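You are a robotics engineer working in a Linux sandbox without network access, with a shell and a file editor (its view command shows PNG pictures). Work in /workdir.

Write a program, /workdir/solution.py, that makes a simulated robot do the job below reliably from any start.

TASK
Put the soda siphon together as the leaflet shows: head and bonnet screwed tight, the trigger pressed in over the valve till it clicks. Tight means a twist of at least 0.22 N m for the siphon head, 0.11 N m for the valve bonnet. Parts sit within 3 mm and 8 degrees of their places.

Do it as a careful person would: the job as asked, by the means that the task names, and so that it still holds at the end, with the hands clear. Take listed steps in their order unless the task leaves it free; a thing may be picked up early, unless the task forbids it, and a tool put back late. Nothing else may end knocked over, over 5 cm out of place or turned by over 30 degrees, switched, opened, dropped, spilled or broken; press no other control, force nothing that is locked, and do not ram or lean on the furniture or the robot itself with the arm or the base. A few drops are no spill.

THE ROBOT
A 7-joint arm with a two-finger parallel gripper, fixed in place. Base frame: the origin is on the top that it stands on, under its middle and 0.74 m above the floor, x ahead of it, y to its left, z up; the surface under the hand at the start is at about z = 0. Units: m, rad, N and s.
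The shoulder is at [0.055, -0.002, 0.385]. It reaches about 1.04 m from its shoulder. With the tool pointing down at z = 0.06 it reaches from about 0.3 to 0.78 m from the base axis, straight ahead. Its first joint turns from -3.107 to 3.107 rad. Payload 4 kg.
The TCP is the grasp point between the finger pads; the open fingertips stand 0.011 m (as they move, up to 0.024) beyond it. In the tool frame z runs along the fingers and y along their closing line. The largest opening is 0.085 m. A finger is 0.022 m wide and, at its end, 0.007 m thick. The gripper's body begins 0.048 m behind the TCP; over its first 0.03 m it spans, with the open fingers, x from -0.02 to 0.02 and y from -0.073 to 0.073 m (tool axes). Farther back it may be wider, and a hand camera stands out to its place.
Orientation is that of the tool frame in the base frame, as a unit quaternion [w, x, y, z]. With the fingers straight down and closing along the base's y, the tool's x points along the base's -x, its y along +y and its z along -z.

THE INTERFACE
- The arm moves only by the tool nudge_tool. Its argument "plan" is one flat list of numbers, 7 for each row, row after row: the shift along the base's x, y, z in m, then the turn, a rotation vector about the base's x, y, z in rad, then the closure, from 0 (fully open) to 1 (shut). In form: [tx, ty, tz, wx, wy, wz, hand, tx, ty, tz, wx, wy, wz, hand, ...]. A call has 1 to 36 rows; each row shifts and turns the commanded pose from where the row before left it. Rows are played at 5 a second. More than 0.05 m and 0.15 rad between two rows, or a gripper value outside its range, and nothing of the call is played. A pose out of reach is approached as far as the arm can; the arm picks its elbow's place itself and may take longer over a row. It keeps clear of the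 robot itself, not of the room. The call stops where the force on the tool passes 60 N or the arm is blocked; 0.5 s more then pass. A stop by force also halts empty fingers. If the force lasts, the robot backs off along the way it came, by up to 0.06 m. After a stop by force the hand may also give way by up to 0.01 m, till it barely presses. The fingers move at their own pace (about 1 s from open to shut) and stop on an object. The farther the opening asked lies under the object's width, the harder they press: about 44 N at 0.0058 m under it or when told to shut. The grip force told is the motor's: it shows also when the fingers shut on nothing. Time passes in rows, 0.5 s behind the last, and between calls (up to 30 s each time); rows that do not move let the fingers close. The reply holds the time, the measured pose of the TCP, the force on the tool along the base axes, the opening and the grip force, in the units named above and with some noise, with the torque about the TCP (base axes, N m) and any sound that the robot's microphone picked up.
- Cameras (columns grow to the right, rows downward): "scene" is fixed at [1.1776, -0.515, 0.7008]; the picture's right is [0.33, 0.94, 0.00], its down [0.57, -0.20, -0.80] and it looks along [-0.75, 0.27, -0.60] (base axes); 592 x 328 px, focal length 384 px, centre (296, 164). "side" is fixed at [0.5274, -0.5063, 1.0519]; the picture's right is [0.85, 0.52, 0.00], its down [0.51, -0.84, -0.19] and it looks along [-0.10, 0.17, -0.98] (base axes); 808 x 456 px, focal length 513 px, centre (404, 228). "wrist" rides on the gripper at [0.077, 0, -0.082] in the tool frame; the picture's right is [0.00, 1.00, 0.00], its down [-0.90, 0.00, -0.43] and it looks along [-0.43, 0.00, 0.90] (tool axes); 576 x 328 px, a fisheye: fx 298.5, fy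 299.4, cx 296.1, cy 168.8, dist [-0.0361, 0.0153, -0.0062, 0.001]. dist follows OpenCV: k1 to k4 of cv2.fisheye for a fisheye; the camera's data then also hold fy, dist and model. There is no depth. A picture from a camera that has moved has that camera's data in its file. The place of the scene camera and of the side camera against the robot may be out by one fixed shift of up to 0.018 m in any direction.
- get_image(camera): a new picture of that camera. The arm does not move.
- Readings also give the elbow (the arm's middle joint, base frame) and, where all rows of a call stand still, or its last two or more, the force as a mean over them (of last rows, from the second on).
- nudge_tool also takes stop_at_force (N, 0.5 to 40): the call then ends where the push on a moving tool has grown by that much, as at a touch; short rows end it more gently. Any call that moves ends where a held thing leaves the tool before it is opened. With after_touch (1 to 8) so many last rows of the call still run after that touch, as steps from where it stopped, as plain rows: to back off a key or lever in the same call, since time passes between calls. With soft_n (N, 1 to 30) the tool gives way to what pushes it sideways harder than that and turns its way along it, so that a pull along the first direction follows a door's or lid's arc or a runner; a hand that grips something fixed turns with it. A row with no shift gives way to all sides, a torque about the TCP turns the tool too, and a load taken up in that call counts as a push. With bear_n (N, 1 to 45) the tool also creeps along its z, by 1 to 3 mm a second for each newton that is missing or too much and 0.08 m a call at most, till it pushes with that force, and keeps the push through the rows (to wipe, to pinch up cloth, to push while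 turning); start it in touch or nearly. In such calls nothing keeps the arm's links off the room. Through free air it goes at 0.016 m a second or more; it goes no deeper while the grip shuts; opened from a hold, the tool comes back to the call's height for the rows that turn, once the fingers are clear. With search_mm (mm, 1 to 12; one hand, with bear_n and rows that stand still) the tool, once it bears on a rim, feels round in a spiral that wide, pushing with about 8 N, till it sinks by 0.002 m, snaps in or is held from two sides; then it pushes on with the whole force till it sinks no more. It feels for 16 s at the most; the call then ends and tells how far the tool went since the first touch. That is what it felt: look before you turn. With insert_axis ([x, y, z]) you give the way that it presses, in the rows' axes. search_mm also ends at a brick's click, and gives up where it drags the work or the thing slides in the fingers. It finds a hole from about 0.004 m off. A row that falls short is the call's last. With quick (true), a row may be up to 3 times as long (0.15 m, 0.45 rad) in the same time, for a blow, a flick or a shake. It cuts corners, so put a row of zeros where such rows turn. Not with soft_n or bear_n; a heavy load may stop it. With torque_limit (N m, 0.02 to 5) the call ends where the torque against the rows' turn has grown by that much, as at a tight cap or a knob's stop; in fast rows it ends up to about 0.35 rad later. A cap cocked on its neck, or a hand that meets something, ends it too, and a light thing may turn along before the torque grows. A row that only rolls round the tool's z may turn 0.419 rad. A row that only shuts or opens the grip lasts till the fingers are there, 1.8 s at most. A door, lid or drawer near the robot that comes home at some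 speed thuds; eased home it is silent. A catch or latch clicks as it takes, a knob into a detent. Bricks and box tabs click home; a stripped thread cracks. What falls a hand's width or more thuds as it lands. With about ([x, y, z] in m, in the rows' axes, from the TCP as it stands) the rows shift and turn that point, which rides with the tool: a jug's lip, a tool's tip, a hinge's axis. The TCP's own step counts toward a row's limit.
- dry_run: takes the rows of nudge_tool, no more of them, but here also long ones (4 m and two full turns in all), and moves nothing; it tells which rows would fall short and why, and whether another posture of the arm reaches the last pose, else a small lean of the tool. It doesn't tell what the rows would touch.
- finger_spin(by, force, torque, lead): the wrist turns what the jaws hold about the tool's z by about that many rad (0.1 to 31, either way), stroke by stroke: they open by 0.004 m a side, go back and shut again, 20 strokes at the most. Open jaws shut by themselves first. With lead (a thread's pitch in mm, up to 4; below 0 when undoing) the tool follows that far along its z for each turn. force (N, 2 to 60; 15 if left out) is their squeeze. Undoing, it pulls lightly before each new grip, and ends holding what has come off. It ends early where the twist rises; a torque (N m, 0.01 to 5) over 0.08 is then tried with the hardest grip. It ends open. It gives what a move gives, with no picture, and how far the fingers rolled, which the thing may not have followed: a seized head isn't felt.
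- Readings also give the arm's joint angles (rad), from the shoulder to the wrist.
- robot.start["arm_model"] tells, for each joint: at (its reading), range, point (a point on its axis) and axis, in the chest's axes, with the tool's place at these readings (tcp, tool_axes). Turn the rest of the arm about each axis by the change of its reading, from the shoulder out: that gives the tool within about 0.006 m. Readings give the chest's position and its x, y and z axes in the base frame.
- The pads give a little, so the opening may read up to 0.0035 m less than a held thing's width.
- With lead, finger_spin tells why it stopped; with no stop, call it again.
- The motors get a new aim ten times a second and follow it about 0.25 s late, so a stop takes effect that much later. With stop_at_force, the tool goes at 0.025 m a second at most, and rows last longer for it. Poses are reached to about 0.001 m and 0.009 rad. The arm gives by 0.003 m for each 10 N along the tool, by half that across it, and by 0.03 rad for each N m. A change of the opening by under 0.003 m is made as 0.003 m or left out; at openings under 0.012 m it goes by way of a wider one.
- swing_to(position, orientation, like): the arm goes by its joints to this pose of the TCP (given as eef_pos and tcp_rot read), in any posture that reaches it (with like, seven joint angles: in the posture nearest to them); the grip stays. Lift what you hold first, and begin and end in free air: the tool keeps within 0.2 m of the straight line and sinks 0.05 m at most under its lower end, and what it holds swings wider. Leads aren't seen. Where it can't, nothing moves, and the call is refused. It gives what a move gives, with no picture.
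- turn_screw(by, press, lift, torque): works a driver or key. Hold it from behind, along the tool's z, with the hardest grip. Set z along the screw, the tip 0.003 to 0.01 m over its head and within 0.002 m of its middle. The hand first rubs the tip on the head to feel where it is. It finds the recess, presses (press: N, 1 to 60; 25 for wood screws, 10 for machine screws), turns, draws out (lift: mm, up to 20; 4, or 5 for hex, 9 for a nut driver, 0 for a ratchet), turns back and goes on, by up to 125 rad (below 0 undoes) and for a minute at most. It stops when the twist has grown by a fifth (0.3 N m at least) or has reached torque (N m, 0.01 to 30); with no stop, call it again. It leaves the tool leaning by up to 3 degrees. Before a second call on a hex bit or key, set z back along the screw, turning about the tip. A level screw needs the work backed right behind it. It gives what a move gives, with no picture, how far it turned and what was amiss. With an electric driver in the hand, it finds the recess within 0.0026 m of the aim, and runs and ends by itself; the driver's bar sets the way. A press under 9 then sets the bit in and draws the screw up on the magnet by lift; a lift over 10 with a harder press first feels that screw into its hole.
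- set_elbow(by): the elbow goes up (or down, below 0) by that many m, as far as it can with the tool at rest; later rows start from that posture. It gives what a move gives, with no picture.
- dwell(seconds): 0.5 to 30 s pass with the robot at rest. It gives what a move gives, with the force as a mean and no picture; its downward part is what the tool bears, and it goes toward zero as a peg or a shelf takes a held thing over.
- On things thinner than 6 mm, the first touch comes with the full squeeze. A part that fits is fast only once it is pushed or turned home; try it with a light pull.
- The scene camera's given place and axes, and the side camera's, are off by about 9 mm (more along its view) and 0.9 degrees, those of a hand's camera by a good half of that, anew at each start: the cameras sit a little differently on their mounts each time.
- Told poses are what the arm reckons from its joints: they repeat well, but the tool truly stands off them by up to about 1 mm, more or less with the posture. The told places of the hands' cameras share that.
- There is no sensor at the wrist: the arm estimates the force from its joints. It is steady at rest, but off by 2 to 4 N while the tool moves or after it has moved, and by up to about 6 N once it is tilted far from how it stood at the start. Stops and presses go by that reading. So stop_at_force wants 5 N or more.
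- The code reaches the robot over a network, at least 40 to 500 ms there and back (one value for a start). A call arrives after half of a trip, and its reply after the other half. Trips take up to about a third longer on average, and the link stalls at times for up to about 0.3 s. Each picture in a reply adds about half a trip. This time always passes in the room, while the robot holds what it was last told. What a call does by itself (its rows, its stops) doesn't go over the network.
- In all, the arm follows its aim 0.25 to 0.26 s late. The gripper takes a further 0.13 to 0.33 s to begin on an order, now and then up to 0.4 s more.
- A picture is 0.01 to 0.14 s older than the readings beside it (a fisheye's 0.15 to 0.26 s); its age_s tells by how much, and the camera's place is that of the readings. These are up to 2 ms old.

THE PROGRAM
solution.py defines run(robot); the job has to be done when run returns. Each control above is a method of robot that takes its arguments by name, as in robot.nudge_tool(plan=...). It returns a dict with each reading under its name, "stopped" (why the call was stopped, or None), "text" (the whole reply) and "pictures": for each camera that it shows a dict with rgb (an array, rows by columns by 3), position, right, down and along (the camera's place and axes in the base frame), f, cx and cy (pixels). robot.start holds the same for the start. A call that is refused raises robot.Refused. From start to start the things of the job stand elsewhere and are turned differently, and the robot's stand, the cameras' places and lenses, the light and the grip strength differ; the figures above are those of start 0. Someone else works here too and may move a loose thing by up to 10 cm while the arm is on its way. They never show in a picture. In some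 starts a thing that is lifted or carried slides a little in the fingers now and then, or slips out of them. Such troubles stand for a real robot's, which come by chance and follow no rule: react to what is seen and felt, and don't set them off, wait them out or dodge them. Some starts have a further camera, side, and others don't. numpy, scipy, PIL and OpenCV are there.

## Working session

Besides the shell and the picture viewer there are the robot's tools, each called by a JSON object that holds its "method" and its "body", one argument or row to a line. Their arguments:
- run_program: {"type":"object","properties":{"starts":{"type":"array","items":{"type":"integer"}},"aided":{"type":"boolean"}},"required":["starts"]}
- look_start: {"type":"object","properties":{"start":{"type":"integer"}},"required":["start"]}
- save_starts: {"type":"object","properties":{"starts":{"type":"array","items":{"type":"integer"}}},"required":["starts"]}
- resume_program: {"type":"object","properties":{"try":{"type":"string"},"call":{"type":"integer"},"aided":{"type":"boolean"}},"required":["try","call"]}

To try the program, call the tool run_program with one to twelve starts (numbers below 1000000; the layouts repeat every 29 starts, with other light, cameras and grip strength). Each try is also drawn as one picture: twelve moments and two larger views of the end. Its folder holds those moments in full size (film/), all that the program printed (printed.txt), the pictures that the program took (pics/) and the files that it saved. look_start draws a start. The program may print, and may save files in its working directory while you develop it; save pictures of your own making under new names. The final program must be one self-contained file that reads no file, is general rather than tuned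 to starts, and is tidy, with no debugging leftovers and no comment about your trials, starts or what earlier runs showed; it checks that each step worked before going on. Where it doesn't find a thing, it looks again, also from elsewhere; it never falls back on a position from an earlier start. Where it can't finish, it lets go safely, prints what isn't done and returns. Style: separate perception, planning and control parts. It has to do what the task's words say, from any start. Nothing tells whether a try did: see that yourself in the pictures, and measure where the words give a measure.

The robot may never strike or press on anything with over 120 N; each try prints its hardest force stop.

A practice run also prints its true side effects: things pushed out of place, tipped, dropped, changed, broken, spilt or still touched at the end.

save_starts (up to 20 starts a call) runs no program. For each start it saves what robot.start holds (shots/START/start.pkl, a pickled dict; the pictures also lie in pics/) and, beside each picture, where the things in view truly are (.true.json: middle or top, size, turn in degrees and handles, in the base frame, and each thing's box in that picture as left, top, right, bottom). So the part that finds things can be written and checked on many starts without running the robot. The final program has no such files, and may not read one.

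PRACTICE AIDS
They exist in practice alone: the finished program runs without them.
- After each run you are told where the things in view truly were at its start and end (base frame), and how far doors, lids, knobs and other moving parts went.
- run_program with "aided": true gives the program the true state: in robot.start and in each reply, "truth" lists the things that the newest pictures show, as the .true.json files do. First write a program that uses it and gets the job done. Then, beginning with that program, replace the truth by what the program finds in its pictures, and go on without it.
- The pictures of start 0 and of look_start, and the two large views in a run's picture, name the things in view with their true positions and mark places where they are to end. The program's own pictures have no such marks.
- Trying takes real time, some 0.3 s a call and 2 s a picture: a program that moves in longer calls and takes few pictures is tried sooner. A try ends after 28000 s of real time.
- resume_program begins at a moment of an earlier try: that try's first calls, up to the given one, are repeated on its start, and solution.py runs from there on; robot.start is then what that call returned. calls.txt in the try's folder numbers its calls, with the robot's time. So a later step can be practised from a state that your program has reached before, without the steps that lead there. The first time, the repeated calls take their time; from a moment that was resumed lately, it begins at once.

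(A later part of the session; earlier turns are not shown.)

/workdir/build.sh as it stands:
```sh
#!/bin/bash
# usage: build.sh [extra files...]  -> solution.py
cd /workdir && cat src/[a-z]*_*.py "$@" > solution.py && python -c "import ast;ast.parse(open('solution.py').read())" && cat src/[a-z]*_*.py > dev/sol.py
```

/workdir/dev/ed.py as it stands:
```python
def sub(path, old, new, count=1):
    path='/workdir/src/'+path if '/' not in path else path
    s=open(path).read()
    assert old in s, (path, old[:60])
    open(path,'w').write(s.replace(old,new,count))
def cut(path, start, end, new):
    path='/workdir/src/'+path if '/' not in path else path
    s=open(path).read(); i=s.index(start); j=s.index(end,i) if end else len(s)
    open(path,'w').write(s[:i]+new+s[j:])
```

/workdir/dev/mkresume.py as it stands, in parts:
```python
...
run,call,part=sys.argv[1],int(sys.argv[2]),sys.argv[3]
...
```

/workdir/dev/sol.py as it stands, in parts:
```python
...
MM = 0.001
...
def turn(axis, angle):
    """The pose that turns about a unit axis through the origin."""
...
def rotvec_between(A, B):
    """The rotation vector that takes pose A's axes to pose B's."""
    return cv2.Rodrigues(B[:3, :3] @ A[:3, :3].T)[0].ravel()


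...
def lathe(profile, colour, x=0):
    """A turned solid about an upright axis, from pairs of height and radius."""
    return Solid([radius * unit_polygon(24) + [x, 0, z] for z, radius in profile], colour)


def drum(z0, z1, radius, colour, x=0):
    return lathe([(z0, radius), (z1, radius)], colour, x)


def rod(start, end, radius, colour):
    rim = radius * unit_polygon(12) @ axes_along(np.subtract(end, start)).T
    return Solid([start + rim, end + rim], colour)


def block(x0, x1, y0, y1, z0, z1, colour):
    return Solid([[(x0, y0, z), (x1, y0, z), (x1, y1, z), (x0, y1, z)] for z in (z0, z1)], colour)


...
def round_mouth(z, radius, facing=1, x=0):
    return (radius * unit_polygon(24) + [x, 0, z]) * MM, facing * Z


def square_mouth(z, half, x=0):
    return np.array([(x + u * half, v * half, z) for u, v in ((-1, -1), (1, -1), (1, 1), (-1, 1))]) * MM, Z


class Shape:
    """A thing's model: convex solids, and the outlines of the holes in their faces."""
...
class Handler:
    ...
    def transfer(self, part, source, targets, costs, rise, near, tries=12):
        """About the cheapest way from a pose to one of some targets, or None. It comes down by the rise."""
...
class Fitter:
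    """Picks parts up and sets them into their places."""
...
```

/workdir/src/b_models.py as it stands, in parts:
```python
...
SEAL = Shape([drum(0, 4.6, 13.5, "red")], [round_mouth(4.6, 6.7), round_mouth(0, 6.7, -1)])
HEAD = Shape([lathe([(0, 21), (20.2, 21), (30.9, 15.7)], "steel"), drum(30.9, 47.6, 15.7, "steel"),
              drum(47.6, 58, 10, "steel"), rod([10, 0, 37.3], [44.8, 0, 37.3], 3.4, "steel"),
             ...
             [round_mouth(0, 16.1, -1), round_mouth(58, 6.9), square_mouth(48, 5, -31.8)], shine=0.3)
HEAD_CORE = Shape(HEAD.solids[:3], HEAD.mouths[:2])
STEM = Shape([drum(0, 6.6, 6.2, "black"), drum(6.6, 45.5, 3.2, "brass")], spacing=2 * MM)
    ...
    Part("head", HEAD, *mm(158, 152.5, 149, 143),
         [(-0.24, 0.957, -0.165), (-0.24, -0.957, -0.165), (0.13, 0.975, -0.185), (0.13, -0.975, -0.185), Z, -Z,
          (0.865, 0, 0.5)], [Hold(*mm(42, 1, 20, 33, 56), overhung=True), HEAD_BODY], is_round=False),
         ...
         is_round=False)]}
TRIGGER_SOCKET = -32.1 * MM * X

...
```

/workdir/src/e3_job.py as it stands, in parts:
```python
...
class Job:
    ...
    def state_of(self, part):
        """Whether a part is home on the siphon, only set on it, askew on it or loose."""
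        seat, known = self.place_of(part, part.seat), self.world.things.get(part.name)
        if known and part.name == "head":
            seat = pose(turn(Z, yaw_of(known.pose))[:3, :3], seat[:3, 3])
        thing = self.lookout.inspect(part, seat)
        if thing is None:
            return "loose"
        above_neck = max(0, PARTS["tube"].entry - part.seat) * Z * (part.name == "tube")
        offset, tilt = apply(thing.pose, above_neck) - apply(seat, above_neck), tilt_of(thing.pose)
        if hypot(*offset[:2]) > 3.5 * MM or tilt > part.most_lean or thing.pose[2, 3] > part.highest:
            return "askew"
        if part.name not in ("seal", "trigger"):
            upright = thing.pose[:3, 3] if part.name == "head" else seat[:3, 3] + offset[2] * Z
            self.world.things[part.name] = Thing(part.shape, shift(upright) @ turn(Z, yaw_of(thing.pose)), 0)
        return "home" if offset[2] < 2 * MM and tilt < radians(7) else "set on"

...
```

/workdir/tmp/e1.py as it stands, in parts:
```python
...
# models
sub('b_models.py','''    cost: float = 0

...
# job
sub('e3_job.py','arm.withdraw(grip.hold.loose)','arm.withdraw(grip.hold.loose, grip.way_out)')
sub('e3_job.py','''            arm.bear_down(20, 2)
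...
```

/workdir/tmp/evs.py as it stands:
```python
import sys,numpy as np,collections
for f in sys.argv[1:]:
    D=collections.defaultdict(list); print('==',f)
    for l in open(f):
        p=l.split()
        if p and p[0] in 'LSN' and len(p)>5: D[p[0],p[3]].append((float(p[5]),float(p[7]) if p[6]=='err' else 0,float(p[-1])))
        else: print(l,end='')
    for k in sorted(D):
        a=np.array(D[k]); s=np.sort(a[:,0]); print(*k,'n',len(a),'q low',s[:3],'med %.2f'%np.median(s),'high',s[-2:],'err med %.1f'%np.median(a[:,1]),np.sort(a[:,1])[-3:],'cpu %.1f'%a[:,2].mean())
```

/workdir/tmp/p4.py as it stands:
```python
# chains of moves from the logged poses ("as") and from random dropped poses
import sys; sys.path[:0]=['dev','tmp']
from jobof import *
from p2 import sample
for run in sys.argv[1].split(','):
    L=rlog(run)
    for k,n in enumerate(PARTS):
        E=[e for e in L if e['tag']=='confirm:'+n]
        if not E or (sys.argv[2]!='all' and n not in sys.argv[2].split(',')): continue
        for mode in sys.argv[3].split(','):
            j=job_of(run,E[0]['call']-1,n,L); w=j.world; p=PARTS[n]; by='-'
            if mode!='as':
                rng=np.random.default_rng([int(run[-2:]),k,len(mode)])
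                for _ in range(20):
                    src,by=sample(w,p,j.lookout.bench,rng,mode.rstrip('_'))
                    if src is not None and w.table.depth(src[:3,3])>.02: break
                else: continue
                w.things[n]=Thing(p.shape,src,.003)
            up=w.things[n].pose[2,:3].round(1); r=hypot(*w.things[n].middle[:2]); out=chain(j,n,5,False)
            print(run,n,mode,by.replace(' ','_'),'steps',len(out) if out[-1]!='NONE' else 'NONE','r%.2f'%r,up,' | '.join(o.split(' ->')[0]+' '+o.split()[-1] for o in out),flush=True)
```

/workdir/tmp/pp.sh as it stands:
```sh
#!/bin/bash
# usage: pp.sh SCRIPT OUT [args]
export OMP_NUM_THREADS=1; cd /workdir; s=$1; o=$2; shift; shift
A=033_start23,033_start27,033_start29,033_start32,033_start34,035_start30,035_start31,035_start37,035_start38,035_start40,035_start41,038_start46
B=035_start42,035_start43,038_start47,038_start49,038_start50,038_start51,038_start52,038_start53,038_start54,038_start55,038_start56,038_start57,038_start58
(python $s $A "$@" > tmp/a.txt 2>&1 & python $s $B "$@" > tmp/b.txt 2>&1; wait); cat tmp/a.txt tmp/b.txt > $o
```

```bash
cd /workdir && export OMP_NUM_THREADS=1 && ./build.sh dev/trace.py && (tmp/pp.sh tmp/ev1.py tmp/ev_old.txt head; tmp/pp.sh tmp/p4.py tmp/cov_old.txt head as,any)
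PYTHONPATH=dev python - <<'E'
from ed import *
cut('b_models.py','HEAD = Shape(','HEAD_CORE =','''HEAD = Shape([lathe([(0, 21), (21, 21), (30.9, 15.8)], "steel"), drum(30.9, 47.6, 15.8, "steel"),
              drum(47.6, 57.7, 10.7, "steel"), rod([10, 0, 39], [43.8, 0, 39], 5, "steel"),
              rod([43.8, 0, 39], [58.2, 0, 20], 5, "steel"), block(-39.3, -12, -7, 7, 31, 35, "steel"),
              block(-39.3, -24.4, -7.4, 7.4, 35, 48.1, "steel")],
             [round_mouth(0, 16.5, -1), round_mouth(57.7, 7.4), square_mouth(48.1, 5.7, -31.9)], shine=0.3)
''')
sub('b_models.py','[(-0.24, 0.957, -0.165), (-0.24, -0.957, -0.165),','[(-0.26, 0.95, -0.178), (-0.26, -0.95, -0.178),')
E
grep -n -A8 '^HEAD = ' src/b_models.py; ./build.sh dev/trace.py;  (tmp/pp.sh tmp/ev1.py tmp/ev_new.txt head; tmp/pp.sh tmp/p4.py tmp/cov_new.txt head as,any); python tmp/evs.py tmp/ev_old.txt tmp/ev_new.txt; paste -d'\n' <(cut -c1-150 tmp/cov_old.txt) <(cut -c1-150 tmp/cov_new.txt)
```

```text
52:HEAD = Shape([lathe([(0, 21), (21, 21), (30.9, 15.8)], "steel"), drum(30.9, 47.6, 15.8, "steel"),
53-              drum(47.6, 57.7, 10.7, "steel"), rod([10, 0, 39], [43.8, 0, 39], 5, "steel"),
54-              rod([43.8, 0, 39], [58.2, 0, 20], 5, "steel"), block(-39.3, -12, -7, 7, 31, 35, "steel"),
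55-              block(-39.3, -24.4, -7.4, 7.4, 35, 48.1, "steel")],
56-             [round_mouth(0, 16.5, -1), round_mouth(57.7, 7.4), square_mouth(48.1, 5.7, -31.9)], shine=0.3)
57-HEAD_CORE = Shape(HEAD.solids[:3], HEAD.mouths[:2])
58-STEM = Shape([drum(0, 6.6, 6.2, "black"), drum(6.6, 45.5, 3.2, "brass")], spacing=2 * MM)
59-SPRING = Shape([drum(0, 23.4, 5.8, "steel")], spacing=2 * MM, shine=0.15)
60-BONNET = Shape([drum(0, 21.8, 16.1, "brass")], [round_mouth(21.8, 3.7), round_mouth(0, 12.4, -1)], spacing=1.5 * MM)
== tmp/ev_old.txt
L head n 29 q low [1.3  1.34 1.36] med 1.44 high [1.57 1.65] err med 1.0 [  1.8   2.  115. ] cpu 1.1
N head n 50 q low [-0.46 -0.39 -0.39] med -0.26 high [-0.15 -0.15] err med 0.0 [0. 0. 0.] cpu 5.6
S head n 24 q low [0.98 1.04 1.15] med 1.30 high [1.5  1.54] err med 1.1 [1.6 2.  2.5] cpu 2.4
== tmp/ev_new.txt
L head n 29 q low [1.3  1.31 1.33] med 1.43 high [1.58 1.63] err med 0.7 [1.4 1.6 1.7] cpu 1.1
N head n 50 q low [-0.49 -0.47 -0.42] med -0.28 high [-0.16 -0.12] err med 0.0 [0. 0. 0.] cpu 5.1
S head n 24 q low [1.09 1.19 1.24] med 1.45 high [1.6  1.64] err med 0.8 [1.3 1.4 1.5] cpu 2.2
033_start23 head as - steps 1 r0.72 [-0.2  1.  -0.2] h0 a90 b-8 u0 t10/90 g-0.3 c2.0 2s
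033_start23 head as - steps 1 r0.72 [-0.2  1.  -0.2] h0 a90 b-8 u0 t10/90 g-0.3 c2.0 2s
033_start23 head any - steps 1 r0.64 [-0.2 -1.  -0.2] h0 a90 b-8 u0 t10/90 g-0.3 c2.1 1s
033_start23 head any - steps 1 r0.64 [-0.3 -0.9 -0.2] h0 a90 b-8 u0 t10/90 g-0.3 c2.1 1s
033_start27 head as - steps 1 r0.53 [-0.2  1.  -0.2] h0 a80 b-4 u0 t20/80 g-0.1 c2.6 1s
033_start27 head as - steps 1 r0.53 [-0.2  1.  -0.2] h0 a80 b-4 u0 t20/80 g-0.1 c2.6 1s
033_start27 head any - steps 1 r0.34 [0. 0. 1.] h1 a15 b0 u0 t15/15 g0.6 c1.7 2s
033_start27 head any - steps 1 r0.34 [0. 0. 1.] h1 a15 b0 u0 t15/15 g0.6 c1.7 2s
033_start29 head as - steps 1 r0.74 [-0.2  1.  -0.2] h0 a80 b0 u0 t24/80 g0.0 c2.1 1s
033_start29 head as - steps 1 r0.74 [-0.2  1.  -0.2] h0 a80 b0 u0 t24/80 g0.0 c2.1 1s
033_start29 head any - steps 2 r0.65 [ 0.  0. -1.] lay_down h0 a135 b0 u0 t45/35 g0.0 c4.1 15s | h0 a90 b-8 u0 t13/90 g-0.3 c2.1 0s
033_start29 head any - steps 2 r0.65 [ 0.  0. -1.] lay_down h0 a135 b0 u0 t45/35 g0.0 c4.0 15s | h0 a90 b-8 u0 t13/90 g-0.3 c2.4 1s
033_start32 head as - steps 1 r0.52 [-0.2  1.  -0.2] h0 a90 b-8 u0 t10/90 g-0.3 c2.1 1s
033_start32 head as - steps 1 r0.52 [-0.2  1.  -0.2] h0 a90 b-8 u0 t10/90 g-0.3 c2.1 1s
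033_start32 head any - steps 1 r0.61 [-0.2 -1.  -0.2] h0 a90 b-8 u0 t10/90 g-0.3 c2.2 1s
033_start32 head any - steps 1 r0.61 [-0.3 -0.9 -0.2] h0 a90 b-8 u0 t10/90 g-0.3 c2.2 1s
033_start34 head as - steps 1 r0.86 [-0.2  1.  -0.2] h0 a66 b2 u0 t36/66 g0.1 c2.2 1s
033_start34 head as - steps 1 r0.86 [-0.2  1.  -0.2] h0 a66 b2 u0 t36/66 g0.1 c2.2 1s
033_start34 head any - steps 1 r0.70 [-0.2  1.  -0.2] h0 a72 b2 u0 t31/72 g0.1 c2.3 1s
033_start34 head any - steps 1 r0.70 [-0.3  0.9 -0.2] h0 a72 b2 u0 t32/72 g0.1 c2.3 1s
035_start30 head as - steps 1 r0.60 [-0.2  1.  -0.2] h0 a90 b-8 u0 t10/90 g-0.3 c1.9 1s
035_start30 head as - steps 1 r0.60 [-0.2  1.  -0.2] h0 a90 b-8 u0 t10/90 g-0.3 c1.9 1s
035_start30 head any - steps 2 r0.85 [-0.2 -1.  -0.2] drag h9 a20 b5200 u0 t20/20 g0.5 c1.1 14s | h0 a90 b-4 u0 t18/90 g-0.2 c2.9 1s
035_start30 head any - steps 2 r0.85 [-0.3 -0.9 -0.2] drag h9 a20 b5400 u0 t20/20 g0.0 c0.6 14s | h0 a100 b2 u0 t14/100 g0.1 c2.9 1s
035_start31 head as - steps 1 r0.52 [-0.2  1.  -0.2] h0 a72 b2 u0 t31/72 g0.1 c1.8 1s
035_start31 head as - steps 1 r0.52 [-0.2  1.  -0.2] h0 a72 b2 u0 t31/72 g0.1 c1.8 1s
035_start31 head any - steps 1 r0.88 [0.9 0.  0.5] h1 a15 b0 u0 t45/15 g0.6 c2.1 1s
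035_start31 head any - steps 1 r0.88 [0.9 0.  0.5] h1 a15 b0 u0 t45/15 g0.6 c2.1 1s
035_start37 head as - steps 1 r0.61 [-0.2  1.  -0.2] h0 a72 b2 u0 t31/72 g0.1 c2.1 1s
035_start37 head as - steps 1 r0.61 [-0.2  1.  -0.2] h0 a72 b2 u0 t31/72 g0.1 c2.1 1s
035_start37 head any - steps 1 r0.31 [ 0.  0. -1.] h0 a100 b2 u0 t80/100 g0.1 c4.3 2s
035_start37 head any - steps 1 r0.31 [ 0.  0. -1.] h0 a100 b2 u0 t80/100 g0.1 c4.4 2s
035_start38 head as - steps 1 r0.62 [-0.2  1.  -0.2] h0 a66 b2 u0 t36/66 g0.1 c1.8 1s
035_start38 head as - steps 1 r0.62 [-0.2  1.  -0.2] h0 a66 b2 u0 t36/66 g0.1 c1.8 1s
035_start38 head any - steps 1 r0.52 [0. 0. 1.] h1 a0 b0 u0 t0/0 g0.3 c1.0 1s
035_start38 head any - steps 1 r0.52 [0. 0. 1.] h1 a0 b0 u0 t0/0 g0.3 c1.0 1s
035_start40 head as - steps 1 r0.49 [-0.2  1.  -0.2] h0 a72 b0 u0 t31/72 g0.0 c1.6 2s
035_start40 head as - steps 1 r0.49 [-0.2  1.  -0.2] h0 a72 b0 u0 t31/72 g0.0 c1.6 2s
035_start40 head any - steps 1 r0.39 [0.9 0.  0.5] h1 a72 b0 u0 t12/72 g0.5 c3.2 2s
035_start40 head any - steps 1 r0.39 [0.9 0.  0.5] h1 a72 b0 u0 t12/72 g0.5 c3.2 1s
035_start41 head as - steps 1 r0.55 [-0.2  1.  -0.2] h0 a90 b-8 u0 t10/90 g-0.3 c1.6 1s
035_start41 head as - steps 1 r0.55 [-0.2  1.  -0.2] h0 a90 b-8 u0 t10/90 g-0.3 c1.6 1s
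035_start41 head any - steps 1 r0.91 [ 0.  0. -1.] h0 a100 b2 u0 t80/100 g0.1 c4.2 1s
035_start41 head any - steps 1 r0.91 [ 0.  0. -1.] h0 a100 b2 u0 t80/100 g0.1 c4.2 1s
038_start46 head as - steps 1 r0.77 [-0.2  1.  -0.2] h0 a90 b-4 u0 t18/90 g-0.2 c2.2 1s
038_start46 head as - steps 1 r0.77 [-0.2  1.  -0.2] h0 a90 b-4 u0 t18/90 g-0.2 c2.2 1s
038_start46 head any - steps 1 r0.55 [ 0.1 -1.  -0.2] h0 a72 b2 u0 t30/72 g0.1 c2.6 1s
038_start46 head any - steps 1 r0.55 [ 0.1 -1.  -0.2] h0 a72 b2 u0 t30/72 g0.1 c2.5 1s
035_start42 head as - steps 1 r0.64 [-0.2  1.  -0.2] h0 a90 b-8 u0 t10/90 g-0.3 c2.1 2s
035_start42 head as - steps 1 r0.64 [-0.2  1.  -0.2] h0 a90 b-8 u0 t10/90 g-0.3 c2.1 2s
035_start42 head any - steps 2 r0.56 [ 0.  0. -1.] lay_down h0 a108 b-8 u0 t72/10 g-0.0 c4.8 16s | h0 a80 b-4 u0 t22/80 g-0.1 c2.6 1s
035_start42 head any - steps 2 r0.56 [ 0.  0. -1.] lay_down h0 a165 b0 u0 t15/65 g0.1 c4.6 15s | h0 a90 b-4 u0 t18/90 g-0.2 c2.4 1s
035_start43 head as - steps 1 r0.69 [-0.2  1.  -0.2] h0 a90 b-8 u0 t10/90 g-0.3 c1.8 1s
035_start43 head as - steps 1 r0.69 [-0.2  1.  -0.2] h0 a90 b-8 u0 t10/90 g-0.3 c1.8 1s
035_start43 head any - steps 1 r0.77 [-0.2 -1.  -0.2] h0 a90 b-4 u0 t17/90 g-0.2 c2.2 1s
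035_start43 head any - steps 1 r0.77 [-0.3 -0.9 -0.2] h0 a90 b-4 u0 t18/90 g-0.2 c2.3 1s
038_start47 head as - steps 1 r0.63 [-0.2  1.  -0.2] h0 a90 b-8 u0 t10/90 g-0.3 c1.7 1s
038_start47 head as - steps 1 r0.63 [-0.2  1.  -0.2] h0 a90 b-8 u0 t10/90 g-0.3 c1.7 1s
038_start47 head any - steps 1 r0.29 [ 0.1 -1.  -0.2] h0 a100 b2 u0 t22/100 g0.1 c3.5 2s
038_start47 head any - steps 1 r0.29 [ 0.1 -1.  -0.2] h0 a100 b2 u0 t22/100 g0.1 c3.8 2s
038_start49 head as - steps 1 r0.66 [-0.2  1.  -0.2] h0 a80 b0 u0 t24/80 g0.0 c2.0 1s
038_start49 head as - steps 1 r0.66 [-0.2  1.  -0.2] h0 a80 b0 u0 t24/80 g0.0 c2.0 1s
038_start49 head any - steps 1 r0.36 [ 0.1  1.  -0.2] h0 a72 b0 u0 t30/72 g0.0 c2.3 1s
038_start49 head any - steps 1 r0.35 [ 0.1  1.  -0.2] h0 a72 b0 u0 t30/72 g0.0 c2.3 1s
038_start50 head as - steps 1 r0.61 [-0.   1.  -0.2] h0 a100 b0 u0 t1/100 g0.0 c4.1 1s
038_start50 head as - steps 1 r0.61 [-0.   1.  -0.2] h0 a100 b0 u0 t1/100 g0.0 c4.1 1s
038_start50 head any - steps 1 r0.93 [ 0.1  1.  -0.2] h0 a100 b4 u5 t37/100 g1.1 c4.4 1s
038_start50 head any - steps 1 r0.93 [ 0.1  1.  -0.2] h0 a100 b4 u5 t37/100 g1.1 c4.4 1s
038_start51 head as - steps 1 r0.63 [-0.2  1.  -0.2] h0 a90 b-8 u0 t10/90 g-0.3 c1.7 2s
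038_start51 head as - steps 1 r0.63 [-0.2  1.  -0.2] h0 a90 b-8 u0 t10/90 g-0.3 c1.7 2s
038_start51 head any - steps 1 r0.71 [0.9 0.  0.5] h0 a60 b0 u0 t0/60 g0.0 c1.6 1s
038_start51 head any - steps 1 r0.71 [0.9 0.  0.5] h0 a60 b0 u0 t0/60 g0.0 c1.9 1s
038_start52 head as - steps 1 r0.72 [-0.2  1.  -0.2] h0 a90 b-8 u0 t10/90 g-0.3 c2.0 2s
038_start52 head as - steps 1 r0.72 [-0.2  1.  -0.2] h0 a90 b-8 u0 t10/90 g-0.3 c2.0 2s
038_start52 head any - steps 1 r0.63 [-0.2  1.  -0.2] h0 a90 b-8 u0 t10/90 g-0.3 c1.9 2s
038_start52 head any - steps 1 r0.63 [-0.3  0.9 -0.2] h0 a90 b-8 u0 t10/90 g-0.3 c1.9 1s
038_start53 head as - steps 1 r0.86 [-0.2  1.  -0.2] h0 a90 b4 u0 t30/90 g0.2 c2.1 1s
038_start53 head as - steps 1 r0.86 [-0.2  1.  -0.2] h0 a90 b4 u0 t30/90 g0.2 c2.1 1s
038_start53 head any - steps 2 r0.93 [-0.2 -1.  -0.2] drag h9 a60 b6000 u0 t60/60 g0.0 c0.9 8s | h0 a80 b0 u0 t20/80 g0.0 c2.1 0s
038_start53 head any - steps 2 r0.93 [-0.3 -0.9 -0.2] drag h9 a60 b6100 u0 t60/60 g0.0 c1.0 9s | h0 a80 b-4 u0 t20/80 g-0.1 c2.2 0s
038_start55 head as - steps 1 r0.74 [-0.2  1.  -0.2] h0 a90 b-4 u0 t18/90 g-0.2 c2.1 1s
038_start55 head as - steps 1 r0.74 [-0.2  1.  -0.2] h0 a90 b-4 u0 t18/90 g-0.2 c2.1 1s
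038_start55 head any - steps 1 r0.83 [-0.2 -1.  -0.2] h0 a90 b4 u0 t30/90 g0.2 c2.7 1s
038_start55 head any - steps 1 r0.83 [-0.3 -0.9 -0.2] h0 a90 b4 u0 t32/90 g0.2 c2.7 1s
038_start56 head as - steps 1 r0.53 [-0.2  1.  -0.2] h0 a80 b-4 u0 t20/80 g-0.1 c2.5 1s
038_start56 head as - steps 1 r0.53 [-0.2  1.  -0.2] h0 a80 b-4 u0 t20/80 g-0.1 c2.5 1s
038_start56 head any - steps 2 r0.86 [ 0.1  1.  -0.2] lay_down h0 a120 b0 u0 t21/21 g0.0 c3.2 7s | h0 a90 b-8 u0 t13/90 g-0.3 c1.6 0s
038_start56 head any - steps 2 r0.86 [ 0.1  1.  -0.2] lay_down h0 a120 b0 u0 t21/21 g0.0 c3.2 7s | h0 a90 b-8 u0 t13/90 g-0.3 c1.7 0s
038_start57 head as - steps 1 r0.81 [-0.2  1.  -0.2] h0 a90 b-4 u0 t18/90 g-0.2 c2.2 1s
038_start57 head as - steps 1 r0.81 [-0.2  1.  -0.2] h0 a90 b-4 u0 t18/90 g-0.2 c2.2 1s
038_start57 head any - steps 1 r0.80 [-0.2 -1.  -0.2] h0 a90 b-4 u0 t18/90 g-0.2 c2.9 1s
038_start57 head any - steps 1 r0.79 [-0.3 -0.9 -0.2] h0 a90 b-4 u0 t18/90 g-0.2 c3.0 1s
038_start58 head as - steps 1 r0.74 [-0.2  1.  -0.2] h0 a80 b0 u0 t24/80 g0.0 c2.2 1s
038_start58 head as - steps 1 r0.74 [-0.2  1.  -0.2] h0 a80 b0 u0 t24/80 g0.0 c2.2 1s
038_start58 head any - steps 1 r0.67 [-0.2  1.  -0.2] h0 a72 b2 u0 t31/72 g0.1 c2.4 1s
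038_start58 head any - steps 1 r0.67 [-0.3  0.9 -0.2] h0 a90 b-8 u0 t10/90 g-0.3 c2.2 1s
```

```bash
cd /workdir && PYTHONPATH=dev python - <<'E'
from ed import *
sub('b_models.py','TRIGGER_SOCKET = -32.1 * MM * X','TRIGGER_SOCKET = -32 * MM * X')
sub('e3_job.py','''            return "askew"
        if part.name not in''','''            return "askew"
        if part.name == "trigger" and not self.arm.clicked and abs(rotvec_between(seat, thing.pose)[2]) > radians(5):
            return "askew"
        if part.name not in''')
E
cat dev/mkresume.py; grep -n "locate trigger\|state_of bonnet" runs/047_start111/trace.txt runs/047_start112/trace.txt; cat src/d2_handling.py
```

```text
# usage: mkresume.py RUN CALL PART [at]  -> dev/resume.py (development only)
import sys,pickle,base64,zlib; sys.path[:0]=['/workdir/dev','/workdir/tmp']
import numpy as np
run,call,part=sys.argv[1],int(sys.argv[2]),sys.argv[3]
L=pickle.load(open(f'/workdir/runs/{run}/log.pkl','rb')); C,S=pickle.load(open(f'/workdir/runs/{run}/calls.pkl','rb'))
e=[e for e in L if e['call']>call][0]
st=dict(things=e['things'],mount=e['mount'],wall=e['wall'],bench=e['bench'],outline=e['outline'],start={k:S[k] for k in('arm_model','chest axes','chest position')})
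open('/workdir/dev/resume.py','w').write(f'''
import base64
_ST=pickle.loads(base64.b64decode({base64.b64encode(pickle.dumps(st))!r}))
_K=Kinematics.__init__
Kinematics.__init__=lambda s,start:_K(s,_ST['start'])
def _assemble(self):
    w=self.world; ALL={{**{{n:p.shape for n,p in PARTS.items()}},**FIXTURES,'stand':STAND}}
    w.things={{n:Thing(ALL[n],T,s) for n,(T,s) in _ST['things'].items()}}; w.wall=_ST['wall']; w.unknown_below=0; w.table.outline=_ST['outline']
    cv2.fillConvexPoly(w.table.bare.view(np.uint8),((_ST['outline'][:,0]-w.table.CORNER)/w.table.CELL).astype(np.int32),1)
    self.lookout.mount=_ST['mount']; self.lookout.bench=_ST['bench']
    names=list(PARTS); self.loose=[PARTS[n] for n in names[names.index({part!r}):]]; part=self.loose[0]
    if {len(sys.argv)>4}:
        bring=self.bring; first=[1]
        def once(p,seen):
            if first: first.pop(); return
            return bring(p,seen)
        self.bring=once
    self.mount(part)
Job.assemble=_assemble
''')
runs/047_start111/trace.txt:107:[313 705s] state_of bonnet set on
runs/047_start111/trace.txt:114:[328 837s] state_of bonnet home
runs/047_start111/trace.txt:116:[335 848s] locate trigger at [ 576.9 -278.5    6.9]
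runs/047_start112/trace.txt:125:[396 974s] state_of bonnet set on
runs/047_start112/trace.txt:132:[411 1104s] state_of bonnet home
runs/047_start112/trace.txt:134:[418 1116s] locate trigger at [578.8 334.5   6.9]


BACK_OFF, LAY_RISE, DRAG_LIFT = 50 * MM, 30 * MM, 4 * MM
PICKING_GAP, PLACING_GAP = 0.2 * MM, -2 * MM    # as they let go, the fingers may brush what is under them


@dataclass(eq=False)
class Grip:
    """A way to hold a part: the tool's pose in the part's frame."""
    part: Part
    hold: Hold
    tool: np.ndarray
    cost: float = 0
    style: tuple = ()       # the same for grips that differ only by a turn of a round hold about its axis

    @property
    def kind(self):
        return self.style if self.part.is_round else self

    @cached_property
    def is_free(self):
        """Whether the hand can come and close without touching the rest of the part."""
        points = apply(inverse(self.tool), self.part.shape.points)
        boxes = hand_boxes(self.hold.width + 2 * MM, self.hold.opening)
        return box_gap(np.vstack([points, points + 10 * MM * Z]), *boxes, 1 * MM) > 0.3 * MM

    @cached_property
    def risk(self):
        """A cost for fingers that come close under an overhang."""
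        if not self.hold.overhung:
            return 0
        points = apply(inverse(self.tool), self.part.shape.points)
        return 200 * (4 * MM - box_gap(points, *hand_boxes(self.hold.width + 10 * MM, self.hold.opening), 4 * MM))

    @property
    def way_out(self):
        """The shift, in the tool's frame, by which the hand leaves: back, but not up against an overhang."""
        axis = (inverse(self.tool) @ self.hold.frame)[:3, 2]
        return -BACK_OFF * unit(Z - axis[2] * axis * (self.hold.overhung and abs(axis[2]) < 0.6))


def pinch(hold, lean, back, up):
    """The tool's pose in a hold's frame, and how long a stretch lies well between the pads.

    The hand leans from the hold's axis toward its x axis. A corner of the pads lies at the
    hold's low end; back and up draw the hand away from there, across and along the axis.
    """
    acute = min(lean, pi - lean)
    forward, across = np.array([-sin(acute), -cos(acute)]), np.array([cos(acute), -sin(acute)])
    corner = np.array([back - np.interp(acute, np.radians([0, 20, 45, 70, 90]), mm(-11, -7, 0, 3, 6)), hold.low + up])
    tip = corner - PAD_WIDTH / 2 * across
    line = np.c_[np.zeros(50), np.linspace(hold.low, hold.high, 50)] - tip
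    bite = np.clip(-(line @ forward) / (2 * MM * sin(acute) ** 2 + 1e-9), 0, 1)
    between = bite * (np.abs(line @ across) < PAD_WIDTH / 2) * (line @ forward > -PAD_LENGTH)
    u, v = tip - fingertip(hold.width) * forward
    if lean > pi / 2:
        v = hold.low + hold.high - v
    return shift(u, 0, v) @ turn(Y, pi + lean), between.mean() * (hold.high - hold.low)


def centred(tool, hold):
    """A tool pose in a part's frame, once the closing fingers have drawn the hold's axis between them."""
    local = inverse(tool) @ hold.frame @ shift(0, 0, (hold.low + hold.high) / 2)
    squared = turned(local, rotvec_onto(local[:3, 2], local[:3, 2] * [1, 0, 1]))
    squared[1, 3] = 0
    return tool @ local @ inverse(squared)


@cache
def grips_of(part):
    """A part's grips, their tool poses and their costs, which grow as the pads hold less of it."""
    grips, leans = [], np.radians([0, 15, 30, 45, 60, 66, 72, 80, 90, 100, 108, 120, 135, 150, 165, 180])
    for hold, lean, back, up in itertools.product(part.holds, leans, mm(-8, -4, 0, 2, 4, 6, 8), mm(0, 2, 5, 11)):
        tool, stretch = pinch(hold, lean, back, up)
        share = stretch / min(hold.high - hold.low, 18 * MM)
        least_back, most_back = -hold.width / 3 * (abs(cos(lean)) < 0.8), 8 * MM * (abs(cos(lean)) < 0.9)
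        if share > 0.35 and least_back <= back <= most_back:
            cost = hold.cost + 2 * max(0, 1 - share) + 40 * back + 20 * up
            grips += [Grip(part, hold, hold.frame @ turn(Z, side) @ tool @ turn(Z, flip), cost,
                           (lean, back, up, flip, hold, side if hold.sides == 2 else 0))
                      for flip in (0, pi) for side in circle(hold.sides)]
    return grips, np.array([grip.tool for grip in grips]), np.array([grip.cost for grip in grips])


@cache
def kinds_of_grips(part):
    """The fairly good grips, in lists of those that are the same but for a turn of a round part about its axis."""
    kinds = {}
    for grip in grips_of(part)[0]:
        kinds.setdefault(grip.kind, []).append(grip)
    return [kind for kind in kinds.values() if kind[0].cost < 1.5 and kind[0].is_free and kind[0].risk < 0.5]


@cache
def sideways_grips(part):
    """For each lean of the hand, the best grip on a part that lies with its y axis up."""
    grips = {}
    for grip in sorted(grips_of(part)[0], key=lambda grip: grip.cost):
        pick, key = part.shape.resting(Y) @ grip.tool, (grip.style[0], grip.style[3])
        if key not in grips and pick[2, 2] < -0.9 and lowest_point(pick, grip.hold.width) > 0.5 * MM and grip.is_free:
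            grips[key] = grip
    return list(grips.values())


def pinch_cost(points):
    """Cost, middle and width of what the pads would close on. The points are in the frame of the fingertips."""
    beyond = np.maximum(np.abs(points[:, 0]) - PAD_WIDTH / 2, points[:, 2])
    maybe, (x, y, z) = points[beyond < 1 * MM, 1], points[beyond < -1 * MM].T
    if len(y) < 6 or not 3 * MM < np.ptp(maybe) < 60 * MM:
        return np.inf, 0, 0
    one, other = x[y > y.max() - 0.7 * MM], x[y < y.min() + 0.7 * MM]
    skew = max(0, one.min() - other.max(), other.min() - one.max()) / np.ptp(maybe)
    taper = np.ptp(maybe) - np.ptp(y)
    bite = min(np.ptp(x), 12 * MM) + 2 * min(np.ptp(z), 5 * MM)
    cost = 4 * skew + 500 * taper + 150 * (22 * MM - bite) if skew < 0.4 and taper < 1.2 * MM else np.inf
    return cost, (maybe.min() + maybe.max()) / 2, round(np.ptp(maybe), 3)


def makeshift_grips(part, source, yaws):
    """Grips on any two opposite sides of a lying part, with the fingertips down on its top. They do for dragging."""
    points = apply(source, part.shape.points)
    for yaw, lean in itertools.product(yaws, np.radians([0, 10, -10, 20, -20, 32, -32, 45, -45, 60, -60])):
        height = points[:, 2].min() + 1 * MM + PAD_WIDTH / 2 * abs(sin(lean))
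        tips, along = shift(0, 0, height) @ pointing_down(yaw) @ turn(Y, lean), points @ heading(yaw)
        for offset in np.arange(along.min() - 8 * MM, along.max() + 8 * MM, max(1.5 * MM, part.shape.radius / 15)):
            pads = shift(offset * heading(yaw)) @ tips
            cost, middle, width = pinch_cost(apply(inverse(pads), points))
            if cost < np.inf:
                tool = inverse(source) @ pads @ shift(0, middle, -fingertip(width))
                hold = Hold(width, 0, 0, max(width - 4.5 * MM, 0), width + 9 * MM, frame=tool)
                yield Grip(part, hold, tool, cost, (lean, round(yaw, 1)))


def like_poses(part, T):
    """A part's pose and, if the part is alike at both ends, that pose reversed."""
    return np.array([T] + [part.shape.reversed(T)] * part.reversible)


def cheapest_chain(handling, placing, starts):
    """The steps of the cheapest chain of picks and lays, with one to three lays; none if there is no chain.

    A step is a station, a kind of grip and a grip of that kind, and handling holds each step's cost. The chain
    begins at one of the first few stations. Placing holds what each kind of grip costs at the goal.
    """
    costs, picks, lays = handling.min(axis=2), [], []
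    for _ in range(4):
        picks.append(costs + placing)
        lays.append(costs[starts:] + picks[-1][starts:].min(axis=1, keepdims=True))
        placing = lays[-1].min(axis=0)
    least, count, station = min((picks[n][start].min(), n, start) for n in (1, 2, 3) for start in range(starts))
    steps = [(station, picks[count][station].argmin())]
    for n in reversed(range(count)):
        station = starts + lays[n][:, steps[-1][1]].argmin()
        steps += [(station, steps[-1][1]), (station, picks[n][station].argmin())]
    return [(*step, handling[step].argmin()) for step in steps if least < np.inf]


@dataclass
class Transfer:
    """A planned pick and place: the part's poses, and the arm's postures on the way to each."""
    grip: Grip
    source: np.ndarray
    target: np.ndarray
    lift: float
    pick_posture: np.ndarray
    place_posture: np.ndarray
    cost: float


class Handler:
    """Plans how a part gets from where it lies to where it is wanted."""

    def __init__(self, planner):
        self.planner, self.world, self.kinematics = planner, planner.world, planner.kinematics
        self.misses = Counter()     # how often each style of grip has failed

    def rough_costs(self, tools, rise, width, least):
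        """What it costs at least to have the hand at each of these poses; infinite where it can't be."""
        possible = lowest_point(tools, width) > least
        for way in (tools, tools @ shift(0, 0, -BACK_OFF), shift(0, 0, rise) @ tools):
            possible &= self.kinematics.in_reach(way)
        stretch = np.abs(np.linalg.norm(self.kinematics.wrist(tools), axis=-1) - 0.52)
        return np.where(possible, 0.9 * (1 + tools[..., 2, 2]) + 2 * np.maximum(stretch - 0.12, 0), np.inf)

    def dock(self, grip, T, ways, near, placing):
        """Further cost and posture for the hand at a pose that it comes to from one way and leaves by another."""
        hold, skip = grip.hold, (grip.part.name,)
        opening, least = (hold.loose, PLACING_GAP) if placing else (hold.opening, PICKING_GAP)
        clearance = partial(self.world.hand_clearance, narrow=hold.width, wide=opening, skip=skip)
        gap = clearance(T)
        if gap < least or (gap < 0 and clearance(shift(0, 0, -least) @ T) < 0):
            return None
        middles, halves = (boxes[-len(HAND_BODY):] for boxes in hand_boxes(hold.width, opening))
        room = self.world.box_clearance(T, middles, halves, skip)
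        if room < 5 * MM:
            return None
        for way, share in itertools.product(ways, (0.4, 1)):
            if clearance(shift(share * (way - T)[:3, 3]) @ T) < least + (share - 0.4) * 2 * MM:
                return None
        found = self.planner.posture([*ways, T], near)
        return found and (found[0] + 60 * max(0, 20 * MM - room) + 180 * max(0, 1.5 * MM - gap), found[1])

    def lift_for(self, part, source):
        """How far a part goes straight up: out of any socket, and clear of its neighbours."""
        return next((lift for lift in mm(30, 50, 80, 110, 140)
                     if self.world.part_clearance(part, shift(0, 0, lift) @ source) > 12 * MM), 50 * MM)

    def pick(self, grip, source, lift, near):
        """Further cost and posture for taking a part with a grip, or None."""
        tool = source @ grip.tool
        return self.dock(grip, tool, [tool @ shift(0, 0, -BACK_OFF), shift(0, 0, lift) @ tool], near, placing=False)

    def place(self, grip, targets, costs, rise, near, among=4):
        """Cost, target and posture for about the best of some targets that a grip can put its part at."""
        tools, found = targets @ grip.tool, []
        costs = costs + self.rough_costs(tools, rise, grip.hold.width, PLACING_GAP) + 0.3 * (-tools[:, 2, 0]).clip(0)
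        for i in np.argsort(costs)[:np.isfinite(costs).sum()]:
            ways = [shift(0, 0, rise) @ tools[i], tools[i] @ shift(grip.way_out)]
            docked = self.dock(grip, tools[i], ways, near, placing=True)
            found += [(costs[i] + docked[0], targets[i], docked[1])] if docked else []
            if len(found) == among:
                break
        return min(found, key=lambda choice: choice[0], default=None)

    def sideways_cost(self, part, target, near):
        """What it costs to bring a part to a target, if it is picked up lying with its y axis up."""
        placings = (self.place(grip, target[None], grip.cost, 20 * MM, near) for grip in sideways_grips(part))
        return min(placed[0] if placed else 8 for placed in placings)

    def transfer(self, part, source, targets, costs, rise, near, tries=12):
        """About the cheapest way from a pose to one of some targets, or None. It comes down by the rise."""
        grips, tools, grip_costs = grips_of(part)
        targets, lift, width = np.array(targets), self.lift_for(part, source), part.holds[0].width
        sources = like_poses(part, source)
        picking = grip_costs + self.rough_costs(sources[:, None] @ tools, lift, width, PICKING_GAP)
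        picking += [0.4 * self.misses[grip.style] for grip in grips]
        rough = np.full(picking.shape, np.inf)
        for i in np.flatnonzero(np.isfinite(picking).any(axis=0)):
            if i == 0 or not part.is_round or np.isinf(rough[:, i - 1]).all() or grips[i - 1].style != grips[i].style:
                placing = (costs + self.rough_costs(targets @ tools[i], rise, width, PLACING_GAP)).min()
            rough[:, i] = picking[:, i] + placing
        rough += self.planner.random.uniform(0, 0.02, rough.shape)
        best, awkward = None, set()
        for k, i in zip(*np.unravel_index(np.argsort(rough, axis=None)[:np.isfinite(rough).sum()], rough.shape)):
            grip = grips[i]
            if best and (tries <= 0 or rough[k, i] > best.cost):
                break
            if grip.kind in awkward or not grip.is_free:
                continue
            picked = self.pick(grip, sources[k], lift, near)
            if not picked or (best and rough[k, i] + picked[0] > best.cost):
                tries -= 0.1 * bool(best)
                continue
            placed = self.place(grip, targets, costs, rise, picked[1])
            if not placed or picking[k, i] + placed[0] > rough[k, i] + 2.5:
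                awkward.add(grip.kind)
            if not placed:
                continue
            tries -= 1
            cost = picking[k, i] + picked[0] + placed[0] + grip.risk
            if best is None or cost < best.cost:
                best = Transfer(grip, sources[k], placed[1], lift, picked[1], placed[2], cost)
        return best

    def ways_out(self, part, source):
        """Level shifts that take a lying part, past everything else, into the open and well within reach."""
        world, middle, ranked = self.world, apply(source, part.shape.middle), []

        def gap(way):
            box = shift(way + DRAG_LIFT * Z) @ source
            return world.box_clearance(box, part.shape.middle[None], part.shape.half[None], (part.name,))

        for azimuth, length in itertools.product(circle(16), mm(40, 80, 130)):
            way = length * heading(azimuth)
            if min(gap(share * way) for share in np.linspace(0.1, 1, 10)) > min(gap(0 * way), 2 * MM) - 0.5 * MM:
                ranked.append((world.openness(middle + way, part) - 0.2 * length, way))
        ranked.sort(key=lambda pair: -pair[0])
        return spaced([way for _, way in ranked if world.table.depth(middle + way) > 0.04], 0.025)[:12]

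    def dragging(self, part, source, near):
        """A way to draw a part into the open, if it lies hemmed in or nearly out of reach; or None."""
        middle = apply(source, part.shape.middle)
        neighbour = min((thing for name, thing in self.world.things.items() if name != part.name),
                        key=lambda thing: np.linalg.norm(apply(thing.pose, thing.shape.points) - middle, axis=1).min())
        yaws = np.r_[yaw_of(neighbour.pose) + circle(24), atan2(source[1, 2], source[0, 2]) + circle(4)]
        grips = list(makeshift_grips(part, source, yaws))
        tools = np.reshape([source @ grip.tool for grip in grips], (-1, 4, 4))
        costs = self.rough_costs(tools, DRAG_LIFT, 0, -3 * MM)
        costs += [grip.cost + 0.4 * self.misses[grip.style] for grip in grips]
        best, ways = None, self.ways_out(part, source)
        for i in np.argsort(costs)[:np.isfinite(costs).sum()]:
            grip, tool = grips[i], tools[i]
            if best and costs[i] > best.cost - 0.5:
                break
            if self.world.hand_clearance(tool, grip.hold.width, grip.hold.opening, (part.name,)) < 0:
                continue
            for way in ways:
                ends = [tool @ shift(0, 0, -BACK_OFF), shift(way + DRAG_LIFT * Z) @ tool]
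                docked = grip.is_free and self.dock(grip, tool, ends, near, placing=False)
                if docked:
                    if best is None or costs[i] + docked[0] < best.cost:
                        best = Transfer(grip, source, shift(way) @ source, DRAG_LIFT, docked[1], None,
                                        costs[i] + docked[0])
                    break
        return best

    @staticmethod
    def lays(part, spots):
        """The poses in which a part may rest on some spots; a row for each, with its turns if the part is round."""
        rolls = np.array([turn(Z, angle) for angle in circle(24 if part.is_round else 1)])
        return np.array([shift(spot) @ turn(Z, yaw) @ part.shape.resting(up) @ rolls for spot in spots
                         for up in part.rests for yaw in circle(1 if part.is_round and abs(up[2]) == 1 else 8)])

    def laying(self, grip, spots, near):
        """A way to lay down a part that is already held, or None."""
        placed = self.place(grip, self.lays(grip.part, spots).reshape(-1, 4, 4), 0, LAY_RISE, near)
        return placed and Transfer(grip, None, placed[1], 0, None, placed[2], placed[0])

    def stopover(self, part, source, spots, targets, rise, near):
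        """A way to lay a part down on a free spot: the first step of the cheapest chain to one of the targets.

        The chains are ranked by rough costs. The steps of the best one are checked in full, until one holds.
        """
        kinds, sources = kinds_of_grips(part), like_poses(part, source)
        stations = [*sources, *self.lays(part, spots)[:, 0]]
        lifts = [self.lift_for(part, T) for T in sources] + [LAY_RISE] * (len(stations) - len(sources))
        tools = np.array([[grip.tool for grip in kind] for kind in kinds])
        handling = np.array([self.rough_costs(T @ tools, lift, part.holds[0].width, PICKING_GAP)
                             for T, lift in zip(stations, lifts)]) + [[kind[0].cost + 1.5] for kind in kinds]
        handling += np.linspace(0, 0.5, len(stations))[:, None, None]
        placings = {style: self.place(grip, targets, 0, rise, near, 1) or [np.inf]
                    for style, grip in {kind[0].style: kind[0] for kind in kinds}.items()}
        placing, postures = np.array([placings[kind[0].style][0] for kind in kinds]), {}
        while chain := cheapest_chain(handling, placing, len(sources)):
            unchecked = [step for step in chain if step not in postures]
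            if not unchecked:
                (start, kind, one), (lay, _, other) = chain[:2]
                cost = sum(handling[step] - 0.5 for step in chain) + placing[chain[-1][1]]
                return Transfer(kinds[kind][one], stations[start], stations[lay] @ tools[kind, other]
                                @ inverse(tools[kind, one]), lifts[start], postures[chain[0]], postures[chain[1]], cost)
            for step in unchecked:
                picked = self.pick(kinds[step[1]][step[2]], stations[step[0]], lifts[step[0]], near)
                further, postures[step] = picked or (np.inf, None)
                handling[step] += further - 1
                if not picked:
                    break
        return None
```

```bash
cd /workdir && python dev/mkresume.py 047_start107 $(grep "state_of bonnet home" runs/047_start107/trace.txt | sed 's/\[\([0-9]*\) .*/\1/') trigger && grep "state_of bonnet home" runs/047_start107/trace.txt && cat > dev/twist.py <<'E'

_ins=Fitter.insert; _once=[1]
def _twisted(self,transfer,base):
    if _once: _once.pop(); transfer.target=transfer.target@turn(Z,radians(9))
    return _ins(self,transfer,base)
Fitter.insert=_twisted
E
./build.sh dev/trace.py dev/resume.py dev/twist.py
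```

```text
[289 750s] state_of bonnet home
```

{"method": "resume_program", "body": {
  "try": "047_start107",
  "call": 289,
  "aided": true
}}

```text
start 107: the program ran to its end; ended at 904 s after 76 calls; force stops 0; side effects: none; picture: runs/048_start107/film.png
truly, at the start (base frame, m): dip tube middle [0.222, -0.263, 0.078], turned -3.0 degrees; neck seal middle [0.282, -0.265, 0.027], turned -3.0 degrees; valve stem middle [0.182, -0.362, 0.023], turned -88.0 degrees; valve spring middle [0.633, -0.234, 0.012], turned -71.0 degrees; siphon head middle [0.528, -0.403, 0.016], turned -86.0 degrees; valve bonnet middle [0.73, -0.331, 0.011], turned 88.0 degrees; siphon trigger middle [0.378, -0.141, 0.007], turned 124.0 degrees; siphon bottle middle [0.45, -0.24, 0.078], turned 0.0 degrees; parts board middle [0.282, -0.265, 0.036], turned -3.0 degrees
truly, at the end (base frame, m): dip tube middle [0.451, -0.239, 0.106], turned 20.0 degrees; neck seal middle [0.451, -0.239, 0.16], turned 18.0 degrees; valve stem middle [0.451, -0.239, 0.2], turned 42.0 degrees; valve spring middle [0.451, -0.24, 0.196], turned 95.0 degrees; siphon head middle [0.44, -0.236, 0.172], turned 160.0 degrees; valve bonnet middle [0.451, -0.24, 0.203], turned -54.0 degrees; siphon trigger middle [0.483, -0.252, 0.206], turned 158.0 degrees; siphon bottle middle [0.451, -0.24, 0.078], turned 0.0 degrees; parts board middle [0.282, -0.265, 0.036], turned -3.0 degrees; leaflet middle [0.441, 0.056, 0.133], turned -3.0 degrees
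The siphon is put together.
```

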